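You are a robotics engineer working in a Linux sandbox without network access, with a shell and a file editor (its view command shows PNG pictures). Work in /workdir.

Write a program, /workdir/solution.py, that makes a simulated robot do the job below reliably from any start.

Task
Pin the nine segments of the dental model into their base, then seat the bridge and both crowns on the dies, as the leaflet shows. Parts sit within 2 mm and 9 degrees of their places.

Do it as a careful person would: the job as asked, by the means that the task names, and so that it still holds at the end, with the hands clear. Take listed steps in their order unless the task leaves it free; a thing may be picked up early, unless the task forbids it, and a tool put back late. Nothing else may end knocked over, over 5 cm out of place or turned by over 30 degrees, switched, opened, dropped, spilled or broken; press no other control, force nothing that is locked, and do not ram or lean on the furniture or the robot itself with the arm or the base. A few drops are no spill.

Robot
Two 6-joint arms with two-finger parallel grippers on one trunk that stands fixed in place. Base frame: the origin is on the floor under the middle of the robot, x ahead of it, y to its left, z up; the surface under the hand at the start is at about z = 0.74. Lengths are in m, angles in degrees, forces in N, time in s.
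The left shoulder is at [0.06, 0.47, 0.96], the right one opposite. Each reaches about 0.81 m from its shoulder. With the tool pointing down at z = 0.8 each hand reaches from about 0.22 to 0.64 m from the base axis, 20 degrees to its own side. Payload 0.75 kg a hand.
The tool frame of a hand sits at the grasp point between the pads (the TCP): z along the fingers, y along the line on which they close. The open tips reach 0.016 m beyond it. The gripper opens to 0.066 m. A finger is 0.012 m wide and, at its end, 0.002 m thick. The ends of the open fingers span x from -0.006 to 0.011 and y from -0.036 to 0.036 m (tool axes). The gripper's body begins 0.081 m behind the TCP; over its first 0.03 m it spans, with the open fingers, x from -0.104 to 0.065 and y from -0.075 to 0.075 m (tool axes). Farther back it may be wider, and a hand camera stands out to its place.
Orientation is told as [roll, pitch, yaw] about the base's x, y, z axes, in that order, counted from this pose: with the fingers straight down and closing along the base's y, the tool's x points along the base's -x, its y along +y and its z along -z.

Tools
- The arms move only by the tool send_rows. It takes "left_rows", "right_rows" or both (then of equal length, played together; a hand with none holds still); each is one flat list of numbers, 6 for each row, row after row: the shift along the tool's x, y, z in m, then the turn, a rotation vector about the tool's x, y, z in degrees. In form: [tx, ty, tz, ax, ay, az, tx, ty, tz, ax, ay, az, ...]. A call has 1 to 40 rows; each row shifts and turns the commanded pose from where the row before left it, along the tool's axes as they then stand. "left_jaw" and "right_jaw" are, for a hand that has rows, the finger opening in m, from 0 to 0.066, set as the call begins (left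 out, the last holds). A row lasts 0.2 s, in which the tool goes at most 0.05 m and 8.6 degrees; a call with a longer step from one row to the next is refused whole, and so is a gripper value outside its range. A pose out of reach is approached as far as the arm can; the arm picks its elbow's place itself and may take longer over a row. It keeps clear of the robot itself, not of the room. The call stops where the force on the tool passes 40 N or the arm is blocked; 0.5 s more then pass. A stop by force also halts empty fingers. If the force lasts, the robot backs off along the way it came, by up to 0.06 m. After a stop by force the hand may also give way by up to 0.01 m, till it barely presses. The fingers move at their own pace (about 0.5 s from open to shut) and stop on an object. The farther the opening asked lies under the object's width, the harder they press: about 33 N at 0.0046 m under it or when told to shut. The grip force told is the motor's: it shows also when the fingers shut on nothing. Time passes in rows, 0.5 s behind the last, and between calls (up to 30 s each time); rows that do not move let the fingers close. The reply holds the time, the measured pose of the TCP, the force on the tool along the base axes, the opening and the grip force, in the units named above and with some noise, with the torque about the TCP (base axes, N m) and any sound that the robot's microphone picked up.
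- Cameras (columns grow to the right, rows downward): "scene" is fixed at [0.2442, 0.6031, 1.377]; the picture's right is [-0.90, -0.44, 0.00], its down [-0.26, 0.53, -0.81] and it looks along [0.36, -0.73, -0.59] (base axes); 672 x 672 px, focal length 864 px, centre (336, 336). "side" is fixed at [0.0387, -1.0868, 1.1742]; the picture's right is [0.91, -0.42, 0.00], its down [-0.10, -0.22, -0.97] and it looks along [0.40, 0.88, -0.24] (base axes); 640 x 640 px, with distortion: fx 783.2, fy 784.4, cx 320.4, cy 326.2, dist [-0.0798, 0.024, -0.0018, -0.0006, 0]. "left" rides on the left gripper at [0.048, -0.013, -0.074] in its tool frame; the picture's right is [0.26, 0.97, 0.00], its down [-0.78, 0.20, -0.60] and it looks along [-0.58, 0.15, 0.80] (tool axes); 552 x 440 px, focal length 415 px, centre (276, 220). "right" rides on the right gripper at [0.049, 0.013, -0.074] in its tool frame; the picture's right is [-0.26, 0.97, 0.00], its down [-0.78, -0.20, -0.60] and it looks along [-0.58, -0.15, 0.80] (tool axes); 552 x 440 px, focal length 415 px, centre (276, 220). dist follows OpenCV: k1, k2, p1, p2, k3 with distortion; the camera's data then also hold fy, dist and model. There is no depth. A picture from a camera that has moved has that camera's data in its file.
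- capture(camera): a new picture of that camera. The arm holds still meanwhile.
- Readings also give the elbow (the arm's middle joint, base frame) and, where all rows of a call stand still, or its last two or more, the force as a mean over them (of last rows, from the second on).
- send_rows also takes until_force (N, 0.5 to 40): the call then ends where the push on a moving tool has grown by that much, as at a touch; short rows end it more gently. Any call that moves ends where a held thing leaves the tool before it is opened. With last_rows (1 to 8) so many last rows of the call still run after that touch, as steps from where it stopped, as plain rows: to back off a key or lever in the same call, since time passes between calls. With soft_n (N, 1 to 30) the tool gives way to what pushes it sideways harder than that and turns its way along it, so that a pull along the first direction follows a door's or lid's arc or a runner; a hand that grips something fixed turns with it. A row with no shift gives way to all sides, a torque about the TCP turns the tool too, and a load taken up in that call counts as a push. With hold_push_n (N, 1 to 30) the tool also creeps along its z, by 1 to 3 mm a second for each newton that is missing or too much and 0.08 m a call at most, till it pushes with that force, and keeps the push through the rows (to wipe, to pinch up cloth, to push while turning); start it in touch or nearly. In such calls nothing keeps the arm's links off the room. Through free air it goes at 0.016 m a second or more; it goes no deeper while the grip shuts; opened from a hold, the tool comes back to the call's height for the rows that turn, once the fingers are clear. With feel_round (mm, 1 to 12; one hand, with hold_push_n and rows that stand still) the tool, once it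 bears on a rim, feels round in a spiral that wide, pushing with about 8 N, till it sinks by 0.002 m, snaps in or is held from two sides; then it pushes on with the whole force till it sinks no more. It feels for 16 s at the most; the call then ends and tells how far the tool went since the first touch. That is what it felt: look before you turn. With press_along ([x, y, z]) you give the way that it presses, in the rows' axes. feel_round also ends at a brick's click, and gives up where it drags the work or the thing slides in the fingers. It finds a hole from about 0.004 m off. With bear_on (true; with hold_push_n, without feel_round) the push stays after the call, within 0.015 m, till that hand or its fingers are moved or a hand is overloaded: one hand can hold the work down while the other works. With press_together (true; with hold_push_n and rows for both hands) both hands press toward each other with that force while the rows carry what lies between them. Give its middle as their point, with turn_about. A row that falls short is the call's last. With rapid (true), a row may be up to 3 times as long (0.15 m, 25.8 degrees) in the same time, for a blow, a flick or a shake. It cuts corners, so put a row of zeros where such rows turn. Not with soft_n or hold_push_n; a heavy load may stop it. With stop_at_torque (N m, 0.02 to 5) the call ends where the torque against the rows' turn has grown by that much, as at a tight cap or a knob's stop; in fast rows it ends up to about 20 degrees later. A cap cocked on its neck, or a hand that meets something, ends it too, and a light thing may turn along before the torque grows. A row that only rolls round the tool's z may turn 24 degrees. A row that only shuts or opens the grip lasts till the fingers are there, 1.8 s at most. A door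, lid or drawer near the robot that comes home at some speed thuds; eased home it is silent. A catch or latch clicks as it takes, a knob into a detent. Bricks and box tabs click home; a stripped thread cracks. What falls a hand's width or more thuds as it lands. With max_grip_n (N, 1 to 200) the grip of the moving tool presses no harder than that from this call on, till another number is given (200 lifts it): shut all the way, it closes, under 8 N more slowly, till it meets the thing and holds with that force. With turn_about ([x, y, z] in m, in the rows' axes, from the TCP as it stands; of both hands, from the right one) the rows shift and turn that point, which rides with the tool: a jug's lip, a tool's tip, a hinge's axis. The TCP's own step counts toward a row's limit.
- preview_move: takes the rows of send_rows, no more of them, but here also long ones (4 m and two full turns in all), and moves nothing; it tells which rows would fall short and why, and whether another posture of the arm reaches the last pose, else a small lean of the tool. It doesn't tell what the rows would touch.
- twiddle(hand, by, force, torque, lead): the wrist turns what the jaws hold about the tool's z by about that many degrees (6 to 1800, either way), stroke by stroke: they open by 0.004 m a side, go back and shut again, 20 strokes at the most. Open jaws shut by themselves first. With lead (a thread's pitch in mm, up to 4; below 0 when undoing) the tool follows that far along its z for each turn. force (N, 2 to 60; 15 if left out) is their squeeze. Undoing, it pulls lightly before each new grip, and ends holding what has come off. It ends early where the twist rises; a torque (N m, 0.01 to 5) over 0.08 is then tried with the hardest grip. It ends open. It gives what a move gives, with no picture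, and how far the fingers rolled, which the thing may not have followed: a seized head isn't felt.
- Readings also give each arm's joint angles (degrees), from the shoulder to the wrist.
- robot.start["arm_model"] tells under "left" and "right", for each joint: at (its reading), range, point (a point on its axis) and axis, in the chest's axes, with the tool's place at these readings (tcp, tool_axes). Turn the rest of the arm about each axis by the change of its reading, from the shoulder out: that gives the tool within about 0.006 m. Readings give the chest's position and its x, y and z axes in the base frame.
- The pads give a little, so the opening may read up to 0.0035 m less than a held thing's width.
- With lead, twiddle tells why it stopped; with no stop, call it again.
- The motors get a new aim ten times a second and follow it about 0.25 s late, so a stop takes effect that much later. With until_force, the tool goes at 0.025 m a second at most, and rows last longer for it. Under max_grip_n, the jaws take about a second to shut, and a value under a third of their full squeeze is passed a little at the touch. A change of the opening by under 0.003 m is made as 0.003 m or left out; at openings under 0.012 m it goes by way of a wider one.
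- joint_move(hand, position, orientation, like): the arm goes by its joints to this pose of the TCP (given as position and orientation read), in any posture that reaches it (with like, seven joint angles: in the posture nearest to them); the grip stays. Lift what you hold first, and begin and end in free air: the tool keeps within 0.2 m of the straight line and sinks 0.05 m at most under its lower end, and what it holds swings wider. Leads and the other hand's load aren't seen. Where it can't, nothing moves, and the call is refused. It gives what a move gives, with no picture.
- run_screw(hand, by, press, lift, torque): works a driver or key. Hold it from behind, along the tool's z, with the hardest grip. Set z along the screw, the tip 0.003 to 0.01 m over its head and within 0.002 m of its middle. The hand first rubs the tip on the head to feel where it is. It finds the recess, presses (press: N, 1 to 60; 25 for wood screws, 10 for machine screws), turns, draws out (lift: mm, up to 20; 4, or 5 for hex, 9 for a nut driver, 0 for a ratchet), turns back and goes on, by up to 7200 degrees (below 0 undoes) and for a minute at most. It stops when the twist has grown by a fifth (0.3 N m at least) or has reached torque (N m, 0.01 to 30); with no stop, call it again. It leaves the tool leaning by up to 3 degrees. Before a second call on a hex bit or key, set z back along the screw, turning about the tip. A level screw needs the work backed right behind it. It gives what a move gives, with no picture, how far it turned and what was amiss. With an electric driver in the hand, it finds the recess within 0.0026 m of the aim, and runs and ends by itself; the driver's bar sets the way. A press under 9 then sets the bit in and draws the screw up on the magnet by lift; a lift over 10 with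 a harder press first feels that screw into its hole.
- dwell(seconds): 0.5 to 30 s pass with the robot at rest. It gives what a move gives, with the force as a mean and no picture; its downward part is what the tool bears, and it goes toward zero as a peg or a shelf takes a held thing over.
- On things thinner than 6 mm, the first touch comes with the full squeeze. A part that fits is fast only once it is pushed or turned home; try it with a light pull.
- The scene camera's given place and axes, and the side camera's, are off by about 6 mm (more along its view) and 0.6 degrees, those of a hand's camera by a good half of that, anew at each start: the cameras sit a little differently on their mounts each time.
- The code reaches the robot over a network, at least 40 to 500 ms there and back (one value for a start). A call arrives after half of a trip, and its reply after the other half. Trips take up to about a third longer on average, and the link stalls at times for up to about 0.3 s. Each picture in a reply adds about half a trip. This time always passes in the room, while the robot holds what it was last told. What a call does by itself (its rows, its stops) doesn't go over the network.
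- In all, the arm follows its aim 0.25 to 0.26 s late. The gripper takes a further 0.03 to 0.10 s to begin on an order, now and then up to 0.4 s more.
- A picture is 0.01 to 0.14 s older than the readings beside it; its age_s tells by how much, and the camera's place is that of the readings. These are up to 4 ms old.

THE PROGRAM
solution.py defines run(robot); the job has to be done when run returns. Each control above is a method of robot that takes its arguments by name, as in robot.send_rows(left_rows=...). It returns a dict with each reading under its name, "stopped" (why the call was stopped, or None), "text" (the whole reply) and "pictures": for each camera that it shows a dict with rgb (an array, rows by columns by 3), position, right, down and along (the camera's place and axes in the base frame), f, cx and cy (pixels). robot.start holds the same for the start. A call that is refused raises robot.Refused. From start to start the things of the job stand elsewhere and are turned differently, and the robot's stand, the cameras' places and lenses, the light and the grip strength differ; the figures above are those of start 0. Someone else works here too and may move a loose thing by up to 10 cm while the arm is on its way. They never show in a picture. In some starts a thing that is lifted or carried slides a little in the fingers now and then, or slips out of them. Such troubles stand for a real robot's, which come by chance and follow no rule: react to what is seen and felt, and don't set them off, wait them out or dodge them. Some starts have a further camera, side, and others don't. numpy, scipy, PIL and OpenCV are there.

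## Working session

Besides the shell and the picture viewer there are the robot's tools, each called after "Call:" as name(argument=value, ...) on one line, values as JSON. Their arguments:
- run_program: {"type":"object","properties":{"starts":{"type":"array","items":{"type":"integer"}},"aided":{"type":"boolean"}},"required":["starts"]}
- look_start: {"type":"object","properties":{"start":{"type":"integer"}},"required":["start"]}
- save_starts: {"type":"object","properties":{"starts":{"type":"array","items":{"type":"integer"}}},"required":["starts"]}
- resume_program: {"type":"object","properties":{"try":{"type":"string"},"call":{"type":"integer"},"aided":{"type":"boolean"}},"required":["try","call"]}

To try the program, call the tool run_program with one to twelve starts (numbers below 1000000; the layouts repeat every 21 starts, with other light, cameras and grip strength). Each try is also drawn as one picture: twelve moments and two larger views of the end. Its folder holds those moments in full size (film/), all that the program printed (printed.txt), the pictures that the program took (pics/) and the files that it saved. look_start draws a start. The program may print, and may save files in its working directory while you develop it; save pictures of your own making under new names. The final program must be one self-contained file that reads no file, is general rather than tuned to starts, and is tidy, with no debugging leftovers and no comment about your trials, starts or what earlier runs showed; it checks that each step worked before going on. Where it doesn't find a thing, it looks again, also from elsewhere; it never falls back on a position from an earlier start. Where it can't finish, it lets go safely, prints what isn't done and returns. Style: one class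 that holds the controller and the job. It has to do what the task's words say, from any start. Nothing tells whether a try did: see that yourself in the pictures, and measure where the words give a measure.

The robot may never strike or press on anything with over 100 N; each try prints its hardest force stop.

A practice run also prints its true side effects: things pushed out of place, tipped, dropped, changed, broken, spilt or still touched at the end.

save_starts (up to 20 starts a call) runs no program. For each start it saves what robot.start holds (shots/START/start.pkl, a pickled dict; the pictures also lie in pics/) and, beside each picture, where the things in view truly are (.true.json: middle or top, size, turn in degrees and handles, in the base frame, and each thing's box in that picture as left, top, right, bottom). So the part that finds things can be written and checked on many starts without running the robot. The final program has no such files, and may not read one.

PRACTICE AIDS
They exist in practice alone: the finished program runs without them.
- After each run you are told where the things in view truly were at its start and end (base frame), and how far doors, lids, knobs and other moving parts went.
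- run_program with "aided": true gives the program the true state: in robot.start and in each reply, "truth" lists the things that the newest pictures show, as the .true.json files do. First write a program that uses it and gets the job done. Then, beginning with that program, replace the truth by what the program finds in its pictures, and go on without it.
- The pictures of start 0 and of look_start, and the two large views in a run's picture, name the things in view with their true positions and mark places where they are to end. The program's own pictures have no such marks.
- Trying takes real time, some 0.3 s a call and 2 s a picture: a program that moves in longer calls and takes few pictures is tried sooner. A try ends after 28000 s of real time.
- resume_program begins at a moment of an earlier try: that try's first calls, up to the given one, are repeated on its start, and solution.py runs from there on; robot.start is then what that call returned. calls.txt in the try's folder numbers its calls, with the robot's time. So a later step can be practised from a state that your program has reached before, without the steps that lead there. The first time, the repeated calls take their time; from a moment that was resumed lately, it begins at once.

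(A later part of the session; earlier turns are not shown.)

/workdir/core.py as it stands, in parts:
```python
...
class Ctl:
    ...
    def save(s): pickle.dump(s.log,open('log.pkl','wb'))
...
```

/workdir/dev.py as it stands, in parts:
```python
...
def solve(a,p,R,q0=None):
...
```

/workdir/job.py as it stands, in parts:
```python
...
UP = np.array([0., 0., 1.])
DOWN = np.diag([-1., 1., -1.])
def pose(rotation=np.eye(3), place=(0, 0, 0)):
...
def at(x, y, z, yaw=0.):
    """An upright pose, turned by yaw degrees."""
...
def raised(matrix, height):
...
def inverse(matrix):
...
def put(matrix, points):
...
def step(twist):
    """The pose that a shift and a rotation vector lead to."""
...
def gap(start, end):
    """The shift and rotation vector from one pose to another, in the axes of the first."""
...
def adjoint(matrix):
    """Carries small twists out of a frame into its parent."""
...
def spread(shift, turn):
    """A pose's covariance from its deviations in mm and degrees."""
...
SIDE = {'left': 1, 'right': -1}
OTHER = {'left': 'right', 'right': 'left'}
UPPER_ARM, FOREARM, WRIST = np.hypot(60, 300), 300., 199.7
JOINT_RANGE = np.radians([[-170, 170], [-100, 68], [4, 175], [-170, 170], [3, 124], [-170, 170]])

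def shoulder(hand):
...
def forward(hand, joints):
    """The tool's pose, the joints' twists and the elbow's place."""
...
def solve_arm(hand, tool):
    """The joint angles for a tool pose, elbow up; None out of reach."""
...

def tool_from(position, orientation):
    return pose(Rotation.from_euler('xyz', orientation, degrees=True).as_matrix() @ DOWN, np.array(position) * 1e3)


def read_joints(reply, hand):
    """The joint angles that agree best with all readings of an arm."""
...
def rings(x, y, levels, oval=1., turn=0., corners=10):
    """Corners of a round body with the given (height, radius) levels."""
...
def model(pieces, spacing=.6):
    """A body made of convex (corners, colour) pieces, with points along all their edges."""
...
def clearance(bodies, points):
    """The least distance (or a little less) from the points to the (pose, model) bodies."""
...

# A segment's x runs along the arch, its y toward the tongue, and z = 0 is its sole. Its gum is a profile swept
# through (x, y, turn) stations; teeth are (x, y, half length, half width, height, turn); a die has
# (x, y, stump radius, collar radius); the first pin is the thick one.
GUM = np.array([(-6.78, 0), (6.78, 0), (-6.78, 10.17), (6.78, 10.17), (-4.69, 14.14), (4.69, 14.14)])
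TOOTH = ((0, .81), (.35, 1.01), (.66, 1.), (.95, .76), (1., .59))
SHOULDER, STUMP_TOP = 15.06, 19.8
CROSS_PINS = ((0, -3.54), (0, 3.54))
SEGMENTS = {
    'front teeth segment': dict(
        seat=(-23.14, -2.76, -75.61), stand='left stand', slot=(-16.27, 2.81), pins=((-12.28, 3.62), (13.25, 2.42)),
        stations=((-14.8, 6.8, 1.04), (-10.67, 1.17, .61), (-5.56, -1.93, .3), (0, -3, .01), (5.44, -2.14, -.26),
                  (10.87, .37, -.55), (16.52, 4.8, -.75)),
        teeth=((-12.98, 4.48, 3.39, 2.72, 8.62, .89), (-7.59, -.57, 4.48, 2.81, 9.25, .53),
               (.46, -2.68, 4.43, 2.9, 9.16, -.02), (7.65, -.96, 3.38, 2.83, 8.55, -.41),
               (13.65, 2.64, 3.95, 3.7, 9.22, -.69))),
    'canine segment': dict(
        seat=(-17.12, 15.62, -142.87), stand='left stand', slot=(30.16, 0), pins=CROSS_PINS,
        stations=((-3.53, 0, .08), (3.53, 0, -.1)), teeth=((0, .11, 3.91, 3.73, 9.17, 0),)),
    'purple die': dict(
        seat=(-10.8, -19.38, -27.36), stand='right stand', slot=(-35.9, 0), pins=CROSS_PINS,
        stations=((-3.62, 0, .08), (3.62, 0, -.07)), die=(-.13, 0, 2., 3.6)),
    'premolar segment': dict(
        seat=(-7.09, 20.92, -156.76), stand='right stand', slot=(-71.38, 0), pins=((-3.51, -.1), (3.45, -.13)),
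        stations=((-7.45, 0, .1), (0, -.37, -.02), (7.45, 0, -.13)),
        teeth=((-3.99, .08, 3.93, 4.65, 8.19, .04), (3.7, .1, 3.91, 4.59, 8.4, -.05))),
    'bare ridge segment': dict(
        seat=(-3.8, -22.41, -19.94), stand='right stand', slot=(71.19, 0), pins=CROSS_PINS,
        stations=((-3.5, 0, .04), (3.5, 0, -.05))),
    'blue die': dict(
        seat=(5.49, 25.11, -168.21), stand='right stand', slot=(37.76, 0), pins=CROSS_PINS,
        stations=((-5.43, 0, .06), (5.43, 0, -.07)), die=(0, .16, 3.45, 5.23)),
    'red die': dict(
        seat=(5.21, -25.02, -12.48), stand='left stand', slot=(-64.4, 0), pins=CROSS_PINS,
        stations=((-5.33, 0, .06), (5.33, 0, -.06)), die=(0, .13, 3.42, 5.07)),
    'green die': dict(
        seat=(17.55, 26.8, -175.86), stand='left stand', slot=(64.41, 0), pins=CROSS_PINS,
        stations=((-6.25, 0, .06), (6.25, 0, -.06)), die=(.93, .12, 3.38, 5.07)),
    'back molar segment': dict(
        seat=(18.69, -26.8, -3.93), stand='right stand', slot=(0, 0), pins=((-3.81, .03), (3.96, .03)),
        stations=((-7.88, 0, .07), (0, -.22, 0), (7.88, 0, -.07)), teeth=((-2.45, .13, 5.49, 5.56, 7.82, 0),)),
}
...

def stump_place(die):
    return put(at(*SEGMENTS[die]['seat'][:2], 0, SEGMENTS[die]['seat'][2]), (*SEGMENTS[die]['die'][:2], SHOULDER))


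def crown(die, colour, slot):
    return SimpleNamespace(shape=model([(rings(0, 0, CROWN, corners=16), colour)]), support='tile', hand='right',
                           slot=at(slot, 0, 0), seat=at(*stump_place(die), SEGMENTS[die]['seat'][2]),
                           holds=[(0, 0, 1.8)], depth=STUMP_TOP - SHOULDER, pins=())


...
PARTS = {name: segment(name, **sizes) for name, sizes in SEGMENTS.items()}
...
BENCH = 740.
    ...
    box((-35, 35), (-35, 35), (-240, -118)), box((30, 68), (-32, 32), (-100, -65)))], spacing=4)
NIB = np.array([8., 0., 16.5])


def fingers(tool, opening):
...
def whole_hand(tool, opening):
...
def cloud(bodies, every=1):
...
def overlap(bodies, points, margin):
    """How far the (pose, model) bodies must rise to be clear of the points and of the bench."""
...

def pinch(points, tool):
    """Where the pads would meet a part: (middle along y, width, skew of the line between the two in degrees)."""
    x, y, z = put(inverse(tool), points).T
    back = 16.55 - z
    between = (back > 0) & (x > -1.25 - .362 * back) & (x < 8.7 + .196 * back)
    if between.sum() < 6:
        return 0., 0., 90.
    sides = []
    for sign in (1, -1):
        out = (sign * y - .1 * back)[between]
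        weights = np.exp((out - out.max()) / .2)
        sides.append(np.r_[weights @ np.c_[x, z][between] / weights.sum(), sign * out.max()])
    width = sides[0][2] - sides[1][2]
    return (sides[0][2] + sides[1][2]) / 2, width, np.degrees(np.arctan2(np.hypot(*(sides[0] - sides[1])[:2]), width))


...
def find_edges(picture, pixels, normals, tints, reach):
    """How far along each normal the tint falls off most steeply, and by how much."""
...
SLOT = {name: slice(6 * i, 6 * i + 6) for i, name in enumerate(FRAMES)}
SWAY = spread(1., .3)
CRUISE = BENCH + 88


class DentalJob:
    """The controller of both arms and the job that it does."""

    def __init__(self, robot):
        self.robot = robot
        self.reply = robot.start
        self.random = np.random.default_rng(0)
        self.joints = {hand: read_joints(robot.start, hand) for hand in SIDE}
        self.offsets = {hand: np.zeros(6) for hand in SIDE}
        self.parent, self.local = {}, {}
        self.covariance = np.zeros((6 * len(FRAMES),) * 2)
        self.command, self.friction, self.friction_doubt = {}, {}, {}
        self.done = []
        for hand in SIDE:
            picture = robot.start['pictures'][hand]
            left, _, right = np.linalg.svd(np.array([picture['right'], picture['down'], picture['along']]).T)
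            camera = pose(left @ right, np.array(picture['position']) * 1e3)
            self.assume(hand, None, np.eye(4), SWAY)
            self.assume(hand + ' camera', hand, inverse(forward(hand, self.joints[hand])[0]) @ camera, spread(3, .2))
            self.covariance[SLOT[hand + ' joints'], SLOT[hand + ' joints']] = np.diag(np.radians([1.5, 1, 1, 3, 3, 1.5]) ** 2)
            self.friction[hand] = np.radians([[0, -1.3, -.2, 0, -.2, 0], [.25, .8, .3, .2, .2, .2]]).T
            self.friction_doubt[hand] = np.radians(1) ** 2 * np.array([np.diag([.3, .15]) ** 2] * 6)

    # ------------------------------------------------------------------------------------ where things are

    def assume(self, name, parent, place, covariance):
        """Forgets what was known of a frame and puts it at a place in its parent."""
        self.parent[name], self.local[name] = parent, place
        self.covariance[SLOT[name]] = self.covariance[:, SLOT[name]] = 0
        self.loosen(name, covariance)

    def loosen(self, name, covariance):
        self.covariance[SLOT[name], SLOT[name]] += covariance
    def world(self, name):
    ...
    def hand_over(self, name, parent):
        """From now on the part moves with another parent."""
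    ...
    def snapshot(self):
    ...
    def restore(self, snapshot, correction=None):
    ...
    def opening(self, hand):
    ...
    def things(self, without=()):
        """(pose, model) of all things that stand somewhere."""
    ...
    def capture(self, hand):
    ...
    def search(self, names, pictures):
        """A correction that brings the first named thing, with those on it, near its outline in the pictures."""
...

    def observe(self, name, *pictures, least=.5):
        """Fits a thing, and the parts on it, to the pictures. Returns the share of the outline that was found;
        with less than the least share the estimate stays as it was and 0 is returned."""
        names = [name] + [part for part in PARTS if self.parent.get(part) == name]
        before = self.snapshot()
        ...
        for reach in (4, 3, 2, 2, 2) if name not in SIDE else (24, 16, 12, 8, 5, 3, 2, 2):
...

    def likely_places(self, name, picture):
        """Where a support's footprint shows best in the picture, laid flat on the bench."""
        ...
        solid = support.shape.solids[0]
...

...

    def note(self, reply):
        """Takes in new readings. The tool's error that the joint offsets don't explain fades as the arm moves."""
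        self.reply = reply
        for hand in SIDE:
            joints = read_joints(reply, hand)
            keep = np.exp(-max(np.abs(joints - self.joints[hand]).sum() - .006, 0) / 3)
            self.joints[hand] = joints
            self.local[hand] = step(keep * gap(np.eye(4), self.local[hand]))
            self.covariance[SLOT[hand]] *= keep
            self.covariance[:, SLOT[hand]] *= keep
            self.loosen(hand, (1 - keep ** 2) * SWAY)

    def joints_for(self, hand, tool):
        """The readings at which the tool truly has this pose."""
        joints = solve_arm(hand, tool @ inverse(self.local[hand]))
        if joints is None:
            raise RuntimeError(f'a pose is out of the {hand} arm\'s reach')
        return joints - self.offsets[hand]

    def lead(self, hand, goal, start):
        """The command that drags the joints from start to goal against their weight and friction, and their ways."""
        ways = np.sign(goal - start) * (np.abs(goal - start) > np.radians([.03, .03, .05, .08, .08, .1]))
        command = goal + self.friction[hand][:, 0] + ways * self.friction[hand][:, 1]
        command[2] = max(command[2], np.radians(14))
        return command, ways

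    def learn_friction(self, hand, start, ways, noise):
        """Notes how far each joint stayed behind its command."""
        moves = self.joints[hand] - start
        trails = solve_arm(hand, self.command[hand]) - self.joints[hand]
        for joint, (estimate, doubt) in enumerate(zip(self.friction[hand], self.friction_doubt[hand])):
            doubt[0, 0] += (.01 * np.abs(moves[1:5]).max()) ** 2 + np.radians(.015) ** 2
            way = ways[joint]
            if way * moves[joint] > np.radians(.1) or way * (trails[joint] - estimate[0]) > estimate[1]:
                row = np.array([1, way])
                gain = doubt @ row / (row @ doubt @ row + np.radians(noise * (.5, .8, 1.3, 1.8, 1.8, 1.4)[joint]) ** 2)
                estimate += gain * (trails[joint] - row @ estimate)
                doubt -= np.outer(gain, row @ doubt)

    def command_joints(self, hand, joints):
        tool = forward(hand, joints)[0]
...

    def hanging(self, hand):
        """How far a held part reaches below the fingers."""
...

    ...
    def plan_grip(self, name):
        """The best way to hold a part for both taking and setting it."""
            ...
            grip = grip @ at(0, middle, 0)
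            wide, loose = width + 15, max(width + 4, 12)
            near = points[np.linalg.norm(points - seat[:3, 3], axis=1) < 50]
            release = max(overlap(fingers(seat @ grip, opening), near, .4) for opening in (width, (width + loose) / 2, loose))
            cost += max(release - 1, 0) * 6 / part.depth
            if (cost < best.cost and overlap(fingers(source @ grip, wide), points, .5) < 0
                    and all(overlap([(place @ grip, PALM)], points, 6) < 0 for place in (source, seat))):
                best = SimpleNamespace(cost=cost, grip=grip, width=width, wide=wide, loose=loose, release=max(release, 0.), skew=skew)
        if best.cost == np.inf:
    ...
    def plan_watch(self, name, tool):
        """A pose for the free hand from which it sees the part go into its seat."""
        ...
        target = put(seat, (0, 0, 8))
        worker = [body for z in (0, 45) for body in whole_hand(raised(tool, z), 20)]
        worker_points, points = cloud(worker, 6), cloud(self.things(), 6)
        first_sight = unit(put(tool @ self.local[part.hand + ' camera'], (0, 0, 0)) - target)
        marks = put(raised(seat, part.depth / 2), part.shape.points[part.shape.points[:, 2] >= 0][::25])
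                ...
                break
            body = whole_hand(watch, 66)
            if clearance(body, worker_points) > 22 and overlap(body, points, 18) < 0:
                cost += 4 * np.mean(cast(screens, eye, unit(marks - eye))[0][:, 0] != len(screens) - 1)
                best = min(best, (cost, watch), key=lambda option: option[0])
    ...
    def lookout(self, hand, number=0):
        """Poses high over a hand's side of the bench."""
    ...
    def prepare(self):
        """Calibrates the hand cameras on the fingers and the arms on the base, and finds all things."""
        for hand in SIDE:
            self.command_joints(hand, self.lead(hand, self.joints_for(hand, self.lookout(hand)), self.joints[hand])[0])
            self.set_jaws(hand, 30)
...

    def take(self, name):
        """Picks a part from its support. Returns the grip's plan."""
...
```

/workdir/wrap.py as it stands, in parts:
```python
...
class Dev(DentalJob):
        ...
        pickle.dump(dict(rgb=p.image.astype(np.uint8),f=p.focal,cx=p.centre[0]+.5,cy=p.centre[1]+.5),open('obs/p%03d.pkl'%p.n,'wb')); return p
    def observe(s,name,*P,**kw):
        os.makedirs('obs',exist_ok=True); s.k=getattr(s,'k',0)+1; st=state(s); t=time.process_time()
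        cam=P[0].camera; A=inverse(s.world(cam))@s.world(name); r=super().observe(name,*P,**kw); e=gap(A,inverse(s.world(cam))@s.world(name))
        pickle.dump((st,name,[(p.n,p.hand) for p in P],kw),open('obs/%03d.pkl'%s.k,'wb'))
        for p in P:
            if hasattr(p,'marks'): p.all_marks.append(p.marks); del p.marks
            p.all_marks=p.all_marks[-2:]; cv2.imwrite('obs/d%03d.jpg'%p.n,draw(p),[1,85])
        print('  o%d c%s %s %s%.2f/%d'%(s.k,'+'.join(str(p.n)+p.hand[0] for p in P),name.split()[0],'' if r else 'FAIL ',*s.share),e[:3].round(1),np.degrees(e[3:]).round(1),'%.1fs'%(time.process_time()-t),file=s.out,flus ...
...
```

View /workdir/runs/021_start5/film.png

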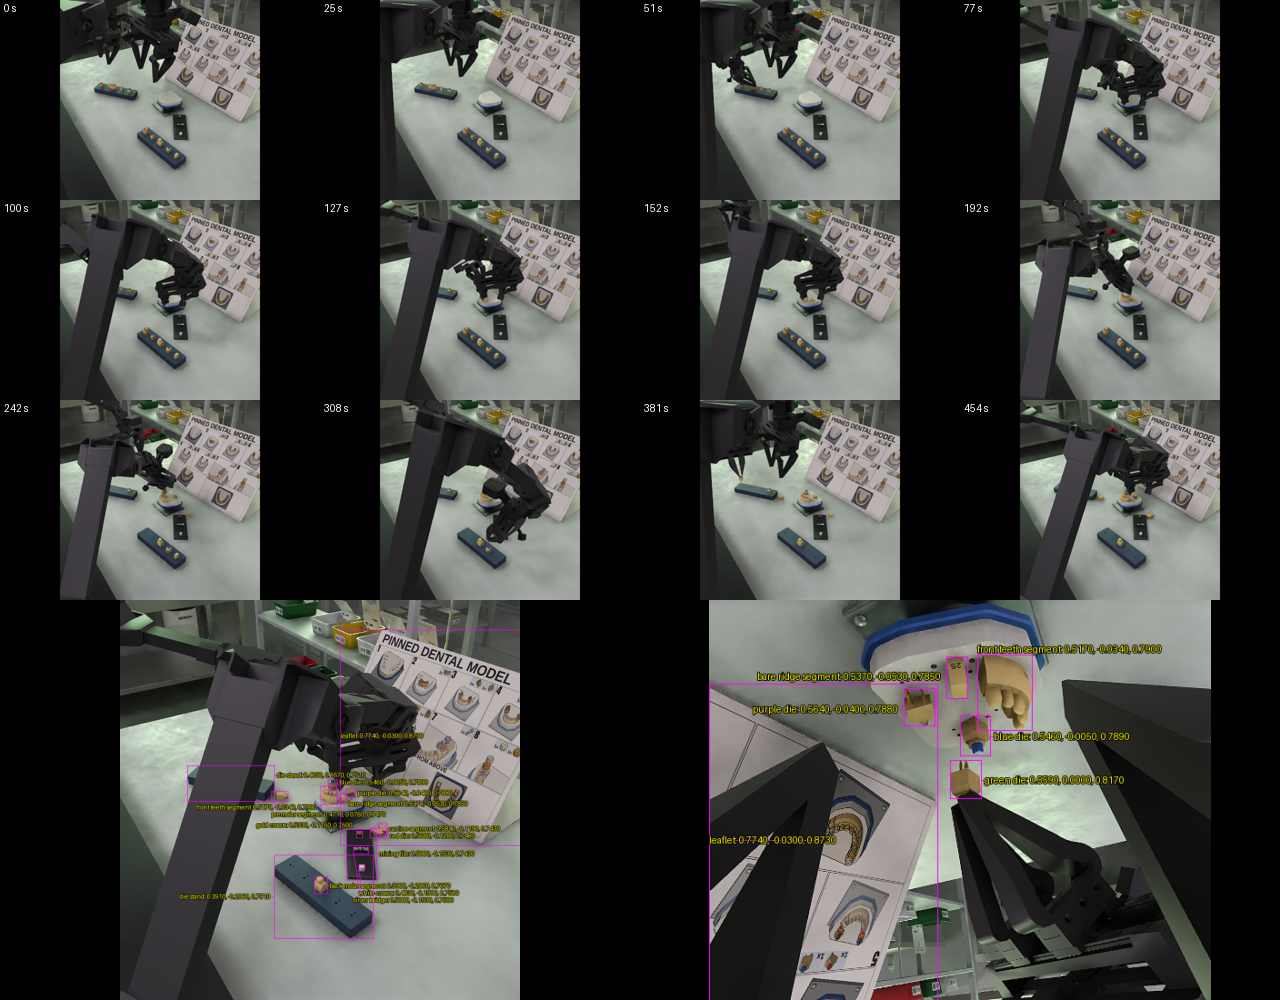

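View /workdir/tmp/a.png

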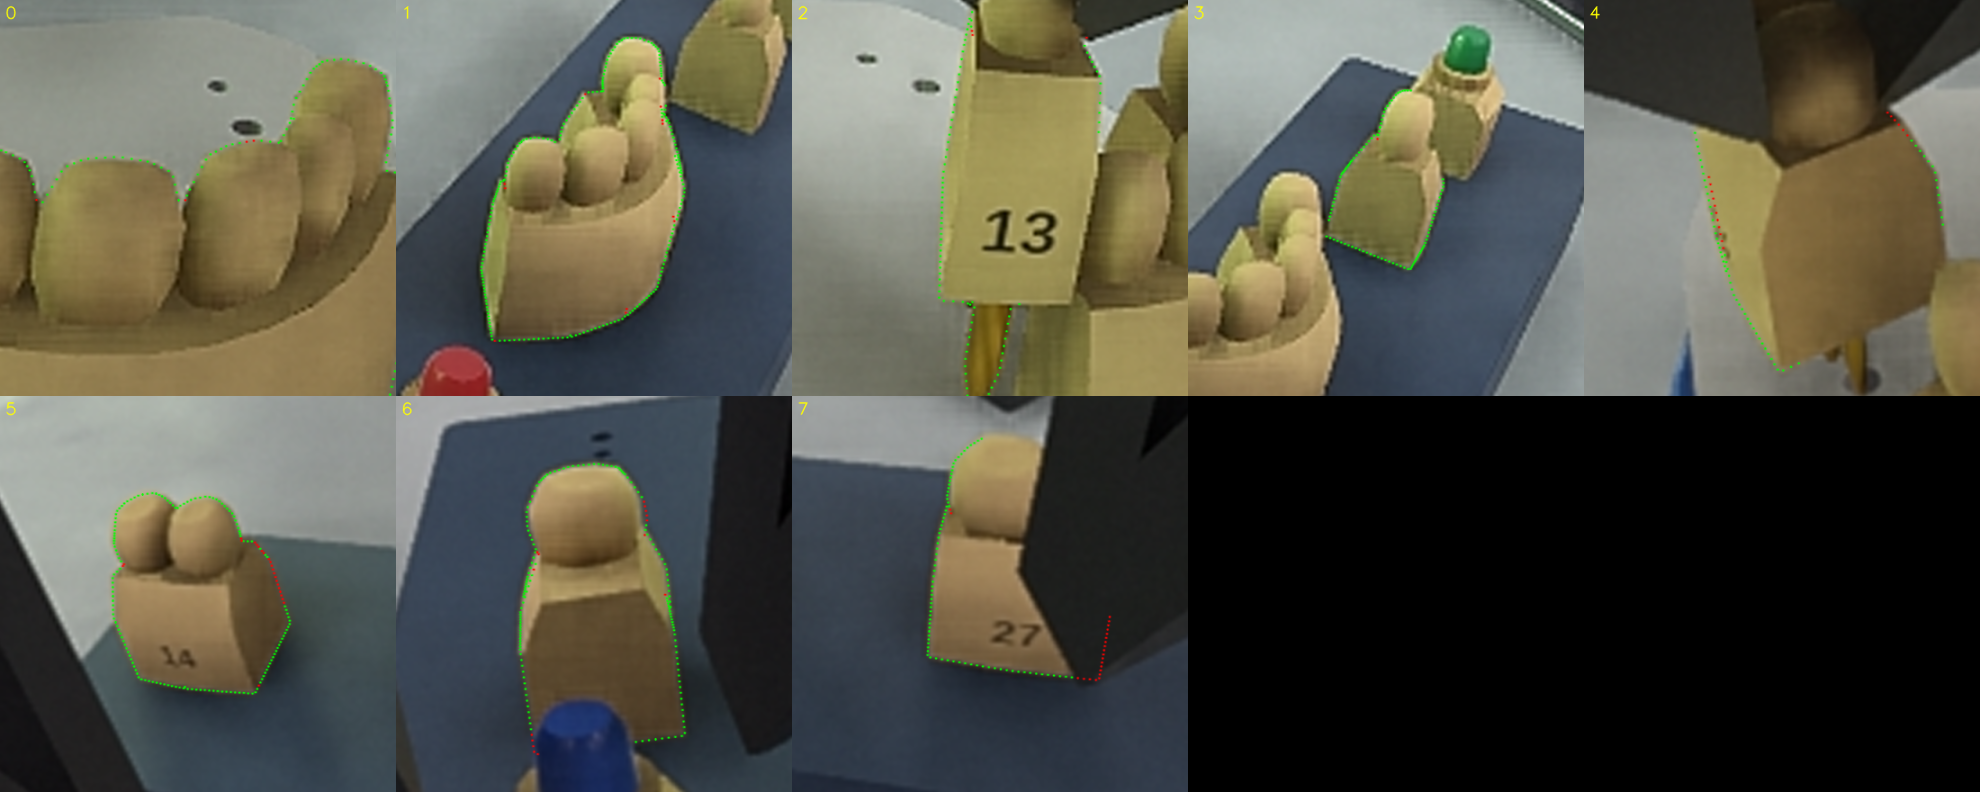

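```bash
cd /workdir && cp job.py tmp/job_021.py && python3 - <<'E'
s=open('job.py').read()
a=s.index("# A segment's x runs along the arch"); b=s.index("def stump_place")
s=s[:a]+'''# A segment's x runs along the arch, its y toward the tongue, and z = 0 is its sole. Its gum is a profile swept
# through (x, y, turn) stations; teeth are (x, y, half length, half width, height, turn); a die has
# (x, y, stump radius, collar radius); the first pin is the thick one.
TOOTH = ((0, .88), (.32, 1.01), (.62, 1.), (.96, .74), (1., .58))
SHOULDER, STUMP_TOP = 15., 20.
CROSS_PINS = ((0, -3.56), (0, 3.56))
SEGMENTS = {
    'front teeth segment': dict(
        seat=(-23.14, -2.76, -75.61), stand='left stand', slot=(-16.27, 2.81), pins=((-12.28, 3.62), (13.25, 2.42)),
        stations=((-14.9, 6.7, 1.04), (-10.67, 1.08, .68), (-5.56, -2.04, .34), (0, -3.05, 0), (5.44, -2.12, -.3),
                  (10.88, .38, -.62), (16.4, 4.78, -.75)),
        teeth=((-13.15, 4.42, 3.25, 2.63, 7.7, .95), (-7.73, -.61, 4.25, 2.73, 8.4, .55),
               (.35, -2.68, 4.38, 2.7, 8.4, -.03), (7.57, -.97, 3.31, 2.63, 7.7, -.41),
               (13.59, 2.68, 3.88, 3.47, 8.35, -.67))),
    'canine segment': dict(
        seat=(-17.12, 15.62, -142.87), stand='left stand', slot=(30.16, 0), pins=CROSS_PINS,
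        stations=((-3.5, 0, .09), (3.5, 0, -.11)), teeth=((0, 0, 3.9, 3.73, 8.4, 0),)),
    'purple die': dict(
        seat=(-10.8, -19.38, -27.36), stand='right stand', slot=(-35.9, 0), pins=CROSS_PINS,
        stations=((-3.63, 0, .08), (3.63, 0, -.07)), die=(0, .14, 1.97, 3.53)),
    'premolar segment': dict(
        seat=(-7.09, 20.92, -156.76), stand='right stand', slot=(-71.38, 0), pins=((-3.51, -.1), (3.45, -.13)),
        stations=((-7.4, 0, .11), (0, -.45, 0), (7.4, 0, -.13)),
        teeth=((-3.95, -.05, 3.88, 4.62, 7.5, .03), (3.75, -.05, 3.92, 4.62, 7.6, -.05))),
    'bare ridge segment': dict(
        seat=(-3.8, -22.41, -19.94), stand='right stand', slot=(71.19, 0), pins=CROSS_PINS,
        stations=((-3.47, 0, .04), (3.47, 0, -.05))),
    'blue die': dict(
        seat=(5.49, 25.11, -168.21), stand='right stand', slot=(37.76, 0), pins=CROSS_PINS,
        stations=((-5.42, 0, .06), (5.42, 0, -.07)), die=(-.05, .14, 3.42, 5.1)),
    'red die': dict(
        seat=(5.21, -25.02, -12.48), stand='left stand', slot=(-64.4, 0), pins=CROSS_PINS,
        stations=((-5.41, 0, .06), (5.41, 0, -.06)), die=(-.05, .12, 3.42, 5.1)),
    'green die': dict(
        seat=(17.55, 26.8, -175.86), stand='left stand', slot=(64.41, 0), pins=CROSS_PINS,
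        stations=((-6.28, 0, .06), (6.28, 0, -.06)), die=(.92, .08, 3.42, 5.1)),
    'back molar segment': dict(
        seat=(18.69, -26.8, -3.93), stand='right stand', slot=(0, 0), pins=((-3.81, .03), (3.96, .03)),
        stations=((-7.8, 0, .08), (0, -.3, 0), (7.9, 0, -.08)), teeth=((-2.35, 0, 5.5, 5.45, 7.15, 0),)),
}
CROWN = ((0, 4.6), (2.8, 5.1), (5.3, 5.05), (7.6, 3.9), (8, 3.))


def segment(name, seat, stand, slot, pins, stations, teeth=(), die=None):
    top = 14.9 if teeth else 12.55 if die else 14.
    across, heights = np.array([(-6.77, 0), (6.77, 0), (-6.77, 10.1), (6.77, 10.1), (-4.55, top), (4.55, top)]).T
    sections = [np.c_[x + across * np.sin(a), y + across * np.cos(a), heights] for x, y, a in stations]
    pieces = [(np.vstack(pair), 'tan') for pair in zip(sections, sections[1:])]
    pieces += [(rings(*pins[0], ((0, 1.22), (-7.4, 1.22), (-11, .35))), 'tan'),
               (rings(*pins[1], ((0, .82), (-5.3, .82), (-8.7, .3))), 'tan')]
    for x, y, length, width, height, turn in teeth:
        pieces.append((rings(x, y, [(top + z * height, r * length) for z, r in TOOTH], width / length, turn), 'tan'))
    holds = [(x, y, top + 1.3) for x, y, *_ in teeth] or [(0, 0, 7.5)]
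    if len(teeth) > 2:
        holds.append(np.mean([holds[0], holds[-1]], 0))
    if die:
        x, y, stump, collar = die
        pieces += [(rings(x, y, ((top, .9 * collar), (SHOULDER, collar)), corners=12), 'tan'),
                   (rings(x, y, ((SHOULDER, stump), (STUMP_TOP, .87 * stump)), corners=16), name.split()[0])]
        holds = [(x, y, SHOULDER + 1.1)]
    return SimpleNamespace(shape=model(pieces), support=stand, slot=at(*slot, 0), seat=at(*seat[:2], 0, seat[2]),
                           hand=stand.split()[0], holds=holds, depth=11., pins=pins,
                           feet=np.c_[pins, (-11, -8.7)])


'''+s[b:]
s=s.replace("holds=[(0, 0, 1.8)], depth=STUMP_TOP - SHOULDER, pins=())","holds=[(0, 0, 1.8)], depth=STUMP_TOP - SHOULDER, pins=(), feet=np.zeros((1, 3)))")
s=s.replace("depth=STUMP_TOP - SHOULDER, pins=())","depth=STUMP_TOP - SHOULDER, pins=(), feet=np.array([(x, 0, 0) for x, _ in units[::2]]))")

s=s.replace('''def tool_from(position''','''def trail_terms(hand, joints, ways):
    """How the joints' sags and frictions add up to their lag behind the command when they slide these ways."""
    loads = np.ones(6)
    loads[1] = np.linalg.norm((put(forward(hand, joints)[0], -100 * UP) - shoulder(hand))[:2]) / 550
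    return loads[:, None] * np.c_[np.eye(6), np.diag(ways)]


def tool_from(position''')
s=s.replace('''JOINT_RANGE = np''','''SAG, FRICTION = np.radians([[0, -1.35, -.4, 0, -.2, 0], [.25, .85, .35, .18, .2, .26]])
DECISIVE = np.radians([.35, .5, .6, .7, .7, .7])
JOINT_RANGE = np''')
s=s.replace('''        self.command, self.friction, self.friction_doubt = {}, {}, {}
''','''        self.command = {}
        self.trail = {hand: np.r_[SAG, FRICTION] for hand in SIDE}
        self.trail_doubt = {hand: np.diag(np.radians([.05] + [.25] * 5 + [.1, .2] + [.1] * 4) ** 2) for hand in SIDE}
''')
a=s.index("            self.friction[hand] = np.radians"); b=s.index("\n    # ------------------------------------------------------------------------------------ where")
s=s[:a]+s[b:]

a=s.index("    def observe(self"); b=s.index("    def likely_places")
s=s[:a]+'''    def shown(self, names, pictures):
        """The share of the named things' outlines that the pictures show where they are expected."""
        found = total = 0.
        for picture in pictures:
            outline = self.outline(picture, names)
            if len(outline.points):
                misses, falls = find_edges(picture, outline.pixels, outline.normals, outline.tints, 2)
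                found += outline.weights @ ((falls > 10) & (np.abs(misses) < 1))
                total += outline.weights.sum()
        return found / max(total, 20)

    def weigh_edges(self, picture, names, reach, correction):
        """What the edges near the outlines tell of the estimate's errors: an information matrix and vector."""
        information, pull = np.zeros_like(self.covariance), np.zeros(len(self.covariance))
        outline = self.outline(picture, names)
        if not len(outline.points):
            return information, pull
        misses, falls = find_edges(picture, outline.pixels, outline.normals, outline.tints, reach)
        weights = outline.weights * (falls > 10) / (1 + (misses / (.3 * reach + .1)) ** 2) ** 2 / .5 ** 2
        for name in set(outline.names):
            mine = outline.names == name
            rows = outline.slopes[mine] @ (self.twists(name) - self.twists(picture.camera))
            # Blur and tint may swell or shift an outline as a whole, which tells nothing of its pose.
            bias = np.c_[np.ones(mine.sum()), outline.normals[mine]]
            weighted = weights[mine, None] * bias
            taken_up = np.linalg.solve(bias.T @ weighted + np.diag(np.array([.3, .15, .15]) ** -2), weighted.T)
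            weighing = weights[mine] * rows.T - rows.T @ weighted @ taken_up
            information += weighing @ rows
            pull += weighing @ (misses[mine] + rows @ correction)
        return information, pull

    def observe(self, name, *pictures, least=.5):
        """Fits a thing, and the parts on it, to the pictures. Returns the share of the outline that was found;
        with less than the least share the estimate stays as it was and 0 is returned."""
        names = [name] + [part for part in PARTS if self.parent.get(part) == name]
        before = self.snapshot()
        if name in SIDE:
            correction, reaches = np.zeros(len(self.covariance)), (24, 16, 12, 8, 5, 3, 2, 2)
        else:
            correction, reaches = self.search(names, pictures), (4, 3, 2, 2, 2)
        for reach in reaches:
            self.restore(before, correction)
            information, pull = map(sum, zip(*(self.weigh_edges(each, names, reach, correction) for each in pictures)))
            covariance = np.linalg.solve(np.eye(len(pull)) + self.covariance @ information, self.covariance)
            correction = covariance @ pull
        self.restore(before, correction)
        self.covariance = (covariance + covariance.T) / 2
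        share = self.shown(names, pictures)
        if share < least:
            self.restore(before)
        return share * (share >= least)

'''+s[b:]

a=s.index("    def note(self"); b=s.index("    def hanging(self")
s=s[:a]+'''    def note(self, reply):
        """Takes in new readings. What was learnt of an arm in one posture fades as it moves to another."""
        self.reply = reply
        for hand in SIDE:
            joints = read_joints(reply, hand)
            travel, self.joints[hand] = np.abs(joints - self.joints[hand]), joints
            keep = np.exp(-max(travel.sum() - .006, 0) / 3)
            self.local[hand] = step(keep * gap(np.eye(4), self.local[hand]))
            self.covariance[SLOT[hand]] *= keep
            self.covariance[:, SLOT[hand]] *= keep
            self.loosen(hand, (1 - keep ** 2) * SWAY)
            self.trail_doubt[hand] += np.diag(min(travel.max(), .5) * np.r_[.002, [.008] * 5, [.002] * 6]) ** 2

    def joints_for(self, hand, tool):
        """The readings at which the tool truly has this pose."""
        joints = solve_arm(hand, tool @ inverse(self.local[hand]))
        if joints is None:
            raise Trouble(f'a pose is out of the {hand} arm\\'s reach')
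        return joints - self.offsets[hand]

    def lead(self, hand, goal, ways):
        """The command that holds the joints at a goal against their weight, and against friction along the ways."""
        command = goal + trail_terms(hand, goal, ways) @ self.trail[hand]
        command[2] = max(command[2], np.radians(14))
        return command

    def learn_trail(self, hand, start, ways):
        """Notes how far the joints that slid stayed behind their command."""
        joints, doubt = self.joints[hand], self.trail_doubt[hand]
        rows = trail_terms(hand, joints, ways)
        surprise = solve_arm(hand, self.command[hand]) - joints - rows @ self.trail[hand]
        slid = (np.abs(ways) == 1) & ((ways * (joints - start) > np.radians(.15)) | (ways * surprise > 0))
        tool, twists, _ = forward(hand, joints)
        scatter = np.linalg.solve(adjoint(inverse(tool)) @ twists, spread(.25, .25) ** .5)[slid]
        rows, noise = rows[slid], scatter @ scatter.T + np.radians(.025) ** 2 * np.eye(slid.sum())
        gain = doubt @ rows.T @ np.linalg.inv(rows @ doubt @ rows.T + noise)
        self.trail[hand] += gain @ surprise[slid]
        doubt -= gain @ rows @ doubt

    def command_joints(self, hand, joints):
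        tool = forward(hand, joints)[0]
        position = (tool[:3, 3] / 1e3).round(4).tolist()
        orientation = Rotation.from_matrix(tool[:3, :3] @ DOWN).as_euler('xyz', degrees=True).round(1).tolist()
        try:
            self.note(self.robot.joint_move(hand=hand, position=position, orientation=orientation,
                                            like=np.insert(np.degrees(joints), 2, 0).tolist()))
            self.command[hand] = tool_from(position, orientation)
        except self.robot.Refused:
            self.send(hand, self.rows_to(hand, tool, 10.))

    def move(self, hand, tool, free=True):
        """A short move by the joints, which ends more exactly than rows do. Free moves teach the arm's trail."""
        start, goal = self.joints[hand], self.joints_for(hand, tool)
        ways = np.clip((goal - start) / DECISIVE * 8, -1, 1)
        self.command_joints(hand, self.lead(hand, goal, ways))
        if free:
            self.learn_trail(hand, start, ways)

    def way_up(self, hand, tool, pivot):
        """The tool's twist for each mm of a straight rise of the pivot, with just so much of a turn about it that
        no joint rests on the way: a resting joint sticks, and the tool then strays."""
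        turns = np.radians(.06) * np.array(list(product(range(-2, 3), repeat=3)))
        ways = np.c_[np.tile(UP, (len(turns), 1)), turns] @ adjoint(at(*pivot)).T
        travels = np.linalg.solve(forward(hand, self.joints_for(hand, tool))[1], ways.T).T * STROKE
        scores = (np.abs(travels) / DECISIVE).min(1).clip(max=1) - 40 * np.linalg.norm(turns, axis=1)
        return adjoint(inverse(tool)) @ ways[scores.argmax()]

    def settle(self, hand, tool, way, within=.45):
        """Comes down the way to a pose, again and again till the fingertips end there."""
        for _ in range(4):
            self.move(hand, tool @ step(way * STROKE))
            self.move(hand, tool)
            if np.linalg.norm(put(self.world(hand), NIB) - put(tool, NIB)) < within:
                break

    def lift(self, hand, height):
        """Takes up the joints' slack, then rises straight."""
        start = self.world(hand)
        for rise in (1.5, 12, height):
            self.move(hand, raised(start, rise), free=rise > 12)

    def send(self, hand, rows, opening=None, **options):
        if opening is not None:
            options[hand + '_jaw'] = opening / 1e3
        for first in range(0, len(rows), 40):
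            self.note(self.robot.send_rows(**{hand + '_rows': np.ravel(rows[first:first + 40]).tolist()}, **options))
            if self.reply['stopped']:
                raise Trouble(f'the {hand} arm was stopped: {self.reply["stopped"]}')

    def set_jaws(self, hand, opening, rows=3, **options):
        self.send(hand, np.zeros((rows, 6)), opening, **options)

    def rows_to(self, hand, command, pace):
        """Rows that bring the commanded pose to a new one, the wrist in a straight line."""
        first, last = (place @ at(0, 0, -WRIST) for place in (self.command[hand], command))
        twist, distance = gap(first, last), np.linalg.norm(gap(self.command[hand], command)[:3])
        count, rows = int(max(distance / pace, np.degrees(np.linalg.norm(twist[3:])) / 7)) + 1, []
        for i in range(count):
            row = gap(self.command[hand], first @ step(twist * (i + 1) / count) @ at(0, 0, WRIST))
            shift, turn = row[:3].round(1), np.degrees(row[3:]).round(2)
            self.command[hand] = self.command[hand] @ step(np.r_[shift, np.radians(turn)])
            rows.append(np.r_[shift / 1e3, turn])
        return rows + [np.zeros(6)]

    def glide(self, hand, *tools, opening=None):
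        """Goes through the poses in rows."""
        rows, start = [], self.joints[hand]
        for tool in tools:
            goal = self.joints_for(hand, tool)
            rows += self.rows_to(hand, forward(hand, self.lead(hand, goal, np.sign(goal - start)))[0], 35.)
            start = goal
        self.send(hand, rows, opening)

    def apart(self, hand, tools, other_tool):
        """The least room between the hands, truly and by their readings, which the robot's own guard goes by."""
        def read(side, tool):
            return forward(side, self.joints_for(side, tool))[0]
        room = np.inf
        for mine, other in ((tools, other_tool), ([read(hand, tool) for tool in tools], read(OTHER[hand], other_tool))):
            body = [piece for tool in mine for piece in whole_hand(tool, 66)]
            room = min(room, clearance(body, cloud(whole_hand(other, 66), 6)))
        return room

    def travel(self, hand, tool, opening=None):
        """Goes to a pose over the top of everything on the bench; the other hand makes way if need be."""
        def high(place):
            return raised(place, max(0., CRUISE + self.hanging(hand) - put(place, NIB)[2]))
        start, other = self.world(hand), OTHER[hand]
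        stops = [high(place) for place in (start, tool) if high(place)[2, 3] > place[2, 3] + 8]
        between = [high(start) @ step(gap(high(start), high(tool)) * share) for share in (.25, .5, .75, 1)]
        if clearance([piece for place in between + [tool] for piece in whole_hand(place, 66)],
                     cloud(whole_hand(self.world(other), 66), 6)) < 18:
            self.glide(other, raised(self.world(other), 25), self.lookout(other))
        self.glide(hand, *stops, tool, opening=opening)

'''+s[b:]
s=s.replace("CRUISE = BENCH + 88\n","CRUISE = BENCH + 88\nSTROKE = 12.\n\n\nclass Trouble(Exception):\n    \"\"\"A step did not work.\"\"\"\n")
s=s.replace("RuntimeError","Trouble")
s=s.replace('''        worker = [body for z in (0, 45) for body in whole_hand(raised(tool, z), 20)]
        worker_points, points = cloud(worker, 6), cloud(self.things(), 6)
''','''        points = cloud(self.things(), 6)
''')
s=s.replace('''            body = whole_hand(watch, 66)
            if clearance(body, worker_points) > 22 and overlap(body, points, 18) < 0:
''','''            if (overlap(whole_hand(watch, 66), points, 18) < 0
                    and self.apart(part.hand, [tool, raised(tool, 45)], watch) > 28):
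''')
s=s.replace("self.lead(hand, self.joints_for(hand, self.lookout(hand)), self.joints[hand])[0])","self.lead(hand, self.joints_for(hand, self.lookout(hand)), np.zeros(6)))")
s=s.replace('''            wide, loose = width + 15, max(width + 4, 12)
            near = points[np.linalg.norm(points - seat[:3, 3], axis=1) < 50]
            release = max(overlap(fingers(seat @ grip, opening), near, .4) for opening in (width, (width + loose) / 2, loose))
''','''            wide, release = width + 15, release_height(seat @ grip, width, points)
''')
s=s.replace("wide=wide, loose=loose, release=max(release, 0.), skew=skew)","wide=wide, release=release, skew=skew)")
s=s.replace('''def pinch(points''','''def loosened(width):
    """The least opening that lets go of a width; the jaws reach narrower ones only by way of a wider one."""
    return max(width + 4, 12)


def release_height(tool, width, points):
    """How far over this pose the fingers can let go without touching the points."""
    near = points[np.linalg.norm(points - tool[:3, 3], axis=1) < 60]
    return max(0., *(overlap(fingers(tool, opening), near, .4) for opening in np.linspace(width, loosened(width), 3)))


def pinch(points''')

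a=s.index("    def take(self"); 
s=s[:a]+'''    def look_at_part(self, name, hand):
        """Measures a standing part, and its support, with a hand's camera."""
        picture, support = self.capture(hand), self.parent[name]
        if not self.observe(support, picture) or self.shown([name], [picture]) < .4:
            raise Trouble(f'the {name} is not where it was')

    def take(self, name):
        """Picks a part from its support."""
        part, hand = PARTS[name], PARTS[name].hand
        plan = self.plan_grip(name)
        self.loosen(self.parent[name], spread((1.5, 1.5, 0), (0, 0, 1)))
        self.travel(hand, raised(self.world(name) @ plan.grip, 30) @ at(0, 0, -25), 50)
        self.look_at_part(name, hand)
        plan = self.plan_grip(name)
        self.glide(hand, raised(self.world(name) @ plan.grip, 18), opening=plan.wide)
        self.look_at_part(name, hand)
        way = self.way_up(hand, self.world(name) @ plan.grip, put(self.world(name) @ plan.grip, NIB))
        for _ in range(4):
            self.settle(hand, self.world(name) @ plan.grip, way, .6)
            self.look_at_part(name, hand)
            miss = put(inverse(self.world(name)) @ self.world(hand), NIB) - put(plan.grip, NIB)
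            print('   grip miss', miss)
            if np.linalg.norm(miss * [1, 1, 1.3]) < .9:
                break
        self.set_jaws(hand, 0, rows=6, max_grip_n=18)
        print('   width', self.opening(hand), plan.width, plan.release)
        self.hand_over(name, hand)
        self.loosen(name, spread(.7, 3))
        self.lift(hand, 30)
        if not self.observe(name, self.capture(hand)):
            raise Trouble(f'the {name} is not in the hand')

    def seat_of(self, name):
        return self.world('base') @ PARTS[name].seat

    def look_at_seat(self, name, doubt):
        """Measures a part and the base with both cameras. Returns the part's twist from its seat."""
        pictures = [self.capture(hand) for hand in (OTHER[PARTS[name].hand], PARTS[name].hand)]
        self.loosen(name, doubt)
        for picture in pictures:
            self.observe('base', picture)
        if not self.observe(name, *pictures):
            raise Trouble(f'the {name} is not to be seen at its seat')
        twist = gap(self.seat_of(name), self.world(name))
        print('   at seat', twist[:3], np.degrees(twist[3:]))
        return twist

    def tool_over_seat(self, name, height, aside=0., way=None):
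        """The tool pose that holds a part over its seat, a little away from the segment before it. On a way down
        the part is upright as it enters."""
        part = PARTS[name]
        away = -np.sign(part.seat[1, 3]) * aside * (0 < len(self.done) < len(SEGMENTS))
        upright = height if way is None else part.depth - 1
        tool = self.seat_of(name) @ at(away, 0, upright) @ inverse(self.local[name])
        return tool if way is None else tool @ step(way * (height - upright))

    def line_up(self, name, way):
        """Brings the held part's pins or mouth exactly over their places. Returns its height."""
        part, hand = PARTS[name], PARTS[name].hand
        for _ in range(6):
            self.settle(hand, self.tool_over_seat(name, part.depth + 1.6, .2, way), way)
            height = self.look_at_seat(name, spread(.1, .5))[2]
            wanted = self.tool_over_seat(name, height, .2, way) @ self.local[name]
            miss = np.linalg.norm((put(wanted, part.feet) - put(self.world(name), part.feet))[:, :2], axis=1).max()
            print('   miss', miss)
            if miss < .55:
                break
        return height

    def lower(self, name, way, height):
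        """Lowers the lined-up part step by step, as far as the fingers have room. Tells whether it went in."""
        part, hand = PARTS[name], PARTS[name].hand
        room = release_height(self.tool_over_seat(name, 0), self.opening(hand) + PAD_GIVE, cloud(self.things(), 2))
        lowest = np.clip(room, .6, part.depth * .62)
        print('   room', room)
        while height > lowest + .8:
            goal = max(lowest, min(height, part.depth + 1) - 4.5) if height > part.depth - 2 else lowest
            self.move(hand, self.tool_over_seat(name, goal, .1, way), free=False)
            twist = self.look_at_seat(name, spread(.4, 2))
            if np.degrees(np.linalg.norm(twist[3:])) > 10:
                return False
            height, gained = twist[2], height - twist[2]
            if gained < height - goal:
                break
        return height < max(lowest + 1.2, part.depth / 2)

    def set_down(self, name):
        part, hand = PARTS[name], PARTS[name].hand
        self.travel(OTHER[hand], self.plan_watch(name, self.tool_over_seat(name, 0)), 66)
        self.travel(hand, self.tool_over_seat(name, part.depth + 20, 3))
        for attempt in range(4):
            self.look_at_seat(name, spread(.3, 1.5))
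            way = self.way_up(hand, self.tool_over_seat(name, part.depth), put(self.seat_of(name), part.feet.mean(0) * [1, 1, 0]))
            self.settle(hand, self.tool_over_seat(name, part.depth + 6, 3, way), way, 1.2)
            self.look_at_seat(name, spread(.1, .5))
            if self.lower(name, way, self.line_up(name, way)):
                break
            self.lift(hand, 20)
        else:
            raise Trouble(f'the {name} does not go in')
        self.set_jaws(hand, loosened(self.opening(hand) + PAD_GIVE))
        self.assume(name, 'base', part.seat, spread((.5, .5, 2), 2))
        self.lift(hand, 30)
        self.set_jaws(hand, 40)
        twist = self.look_at_seat(name, spread((.3, .3, 1), 1))
        print('   SEATED', name, twist[:3], np.degrees(twist[3:]))
        self.assume(name, 'base', part.seat, spread(.2, .7))
        self.done.append(name)

    def run(self):
        self.prepare()
        for name in PARTS:
            self.take(name)
            self.set_down(name)


def run(robot):
    DentalJob(robot).run()
'''
s=s.replace("NIB = np.array([8., 0., 16.5])\n","NIB = np.array([8., 0., 16.5])\nPAD_GIVE = 1.6\n")
open('job.py','w').write(s)

w=open('wrap.py').read()
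w=w.replace('''        for p in P:
            if hasattr(p,'marks'): p.all_marks.append(p.marks); del p.marks
''','''        for p in P:
''')
w=w.replace("    def observe(s,name,*P,**kw):\n",'''    def shown(s,names,P):
        tot=0
        for p in P:
            o=s.outline(p,names); tot+=o.weights.sum()
            if len(o.points) and getattr(s,'inside',0): p.all_marks.append((o,*find_edges(p,o.pixels,o.normals,o.tints,2))); np.save('obs/c%03d.npy'%p.n,np.median(o.pixels,0))
        r=super().shown(names,P); s.share=r,tot
        if not getattr(s,'inside',0): print('   shown',names[0].split()[0],'%.2f/%d'%s.share)
        return r
    def move(s,hand,tool,free=True):
        super().move(hand,tool,free); e=put(s.world(hand),NIB)-put(tool,NIB); print('    m%d'%s.robot.n,hand[0],e.round(1),'%.1f'%np.degrees(np.linalg.norm(gap(tool,s.world(hand))[3:])))
    def observe(s,name,*P,**kw):
''')
w=w.replace("r=super().observe(name,*P,**kw); e=","s.inside=1; r=super().observe(name,*P,**kw); s.inside=0; e=")
open('wrap.py','w').write(w)
t=open('tplan.py').read().replace('RuntimeError','Trouble'); open('tplan.py','w').write(t)
E
python3 tplan.py 0 2 5 7 | cut -c1-260; cat solution.py
```

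```text
front teeth segment | 55/50 x-7 r0.0 s7 m72 w80/30/234 | 30/40 x14 r0.0 s1 m46 w80/30/234 | 55/50 x-7 r0.0 s7 m72 w80/30/234 | 30/40 x14 r0.0 s1 m46 w65/30/234
canine segment | 55/55 x0 r3.7 s3 m52 w65/30/194 | 95/35 x0 r7.0 s2 m53 w80/30/234 | 55/55 x0 r3.7 s3 m52 w65/30/194 | 95/35 x0 r7.0 s2 m53 w80/30/234
purple die | 30/30 x0 r4.3 s4 m49 w-80/30/284 | 30/30 x0 r4.3 s4 m49 w-80/30/284 | 30/30 x0 r4.3 s4 m49 w-80/30/284 | 30/30 x0 r4.3 s4 m49 w-80/30/284
premolar segment | 180/35 x4 r0.0 s2 m57 w-80/30/284 | 180/35 x4 r0.0 s2 m57 w-80/30/284 | 180/35 x4 r0.0 s2 m57 w-80/30/284 | 180/35 x4 r0.0 s2 m57 w-80/30/284
bare ridge segment | 20/30 x0 r3.5 s8 m44 w-80/30/284 | 20/30 x0 r3.5 s8 m44 w-80/30/284 | 20/30 x0 r3.5 s8 m44 w-80/30/284 | 20/30 x0 r3.5 s8 m44 w-80/30/284
blue die | 195/35 x-0 r0.9 s1 m45 w-80/30/234 | 195/35 x-0 r0.9 s1 m45 w-80/30/234 | 195/35 x-0 r0.9 s1 m45 w-80/30/234 | 195/35 x-0 r0.9 s1 m45 w-80/30/234
red die | 330/45 x-0 r0.0 s3 m38 w80/30/234 | 335/45 x-0 r0.0 s1 m31 w80/30/234 | 330/45 x-0 r0.0 s3 m38 w80/30/234 | 330/45 x-0 r0.0 s3 m38 w80/30/234
green die | FAIL there is no way to h | 130/35 x1 r2.0 s3 m31 w80/30/234 | 120/35 x1 r2.6 s1 m31 w80/30/234 | 140/40 x1 r1.2 s3 m51 w80/30/234
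back molar segment | 40/35 x-2 r0.4 s3 m77 w-80/30/284 | 40/35 x-2 r0.4 s3 m77 w-80/30/284 | 40/35 x-2 r0.4 s3 m77 w-80/30/234 | 40/35 x-2 r0.4 s3 m77 w-80/30/284
silver bridge | 25/30 x8 r0.9 s0 m46 w-80/30/284 | 10/35 x8 r0.0 s0 m35 w-80/30/284 | 20/35 x8 r0.0 s0 m52 w-80/30/284 | 25/30 x8 r0.9 s0 m46 w-80/30/284
gold crown | 185/35 x-0 r0.0 s1 m33 w-80/30/234 | 205/35 x-0 r0.2 s1 m50 w-80/30/234 | 205/35 x-0 r0.2 s1 m50 w-80/30/234 | 185/40 x-0 r0.0 s1 m42 w-80/30/234
white crown | 190/40 x-0 r0.0 s0 m31 w-80/30/234 | 200/40 x0 r0.7 s1 m48 w-80/30/234 | 200/40 x0 r0.7 s1 m48 w-80/30/234 | 190/40 x-0 r0.0 s0 m37 w-80/30/284
43.87805724143982
import sys; sys.path.insert(0,'/workdir')
from wrap import *
def run(robot): go(robot)
```

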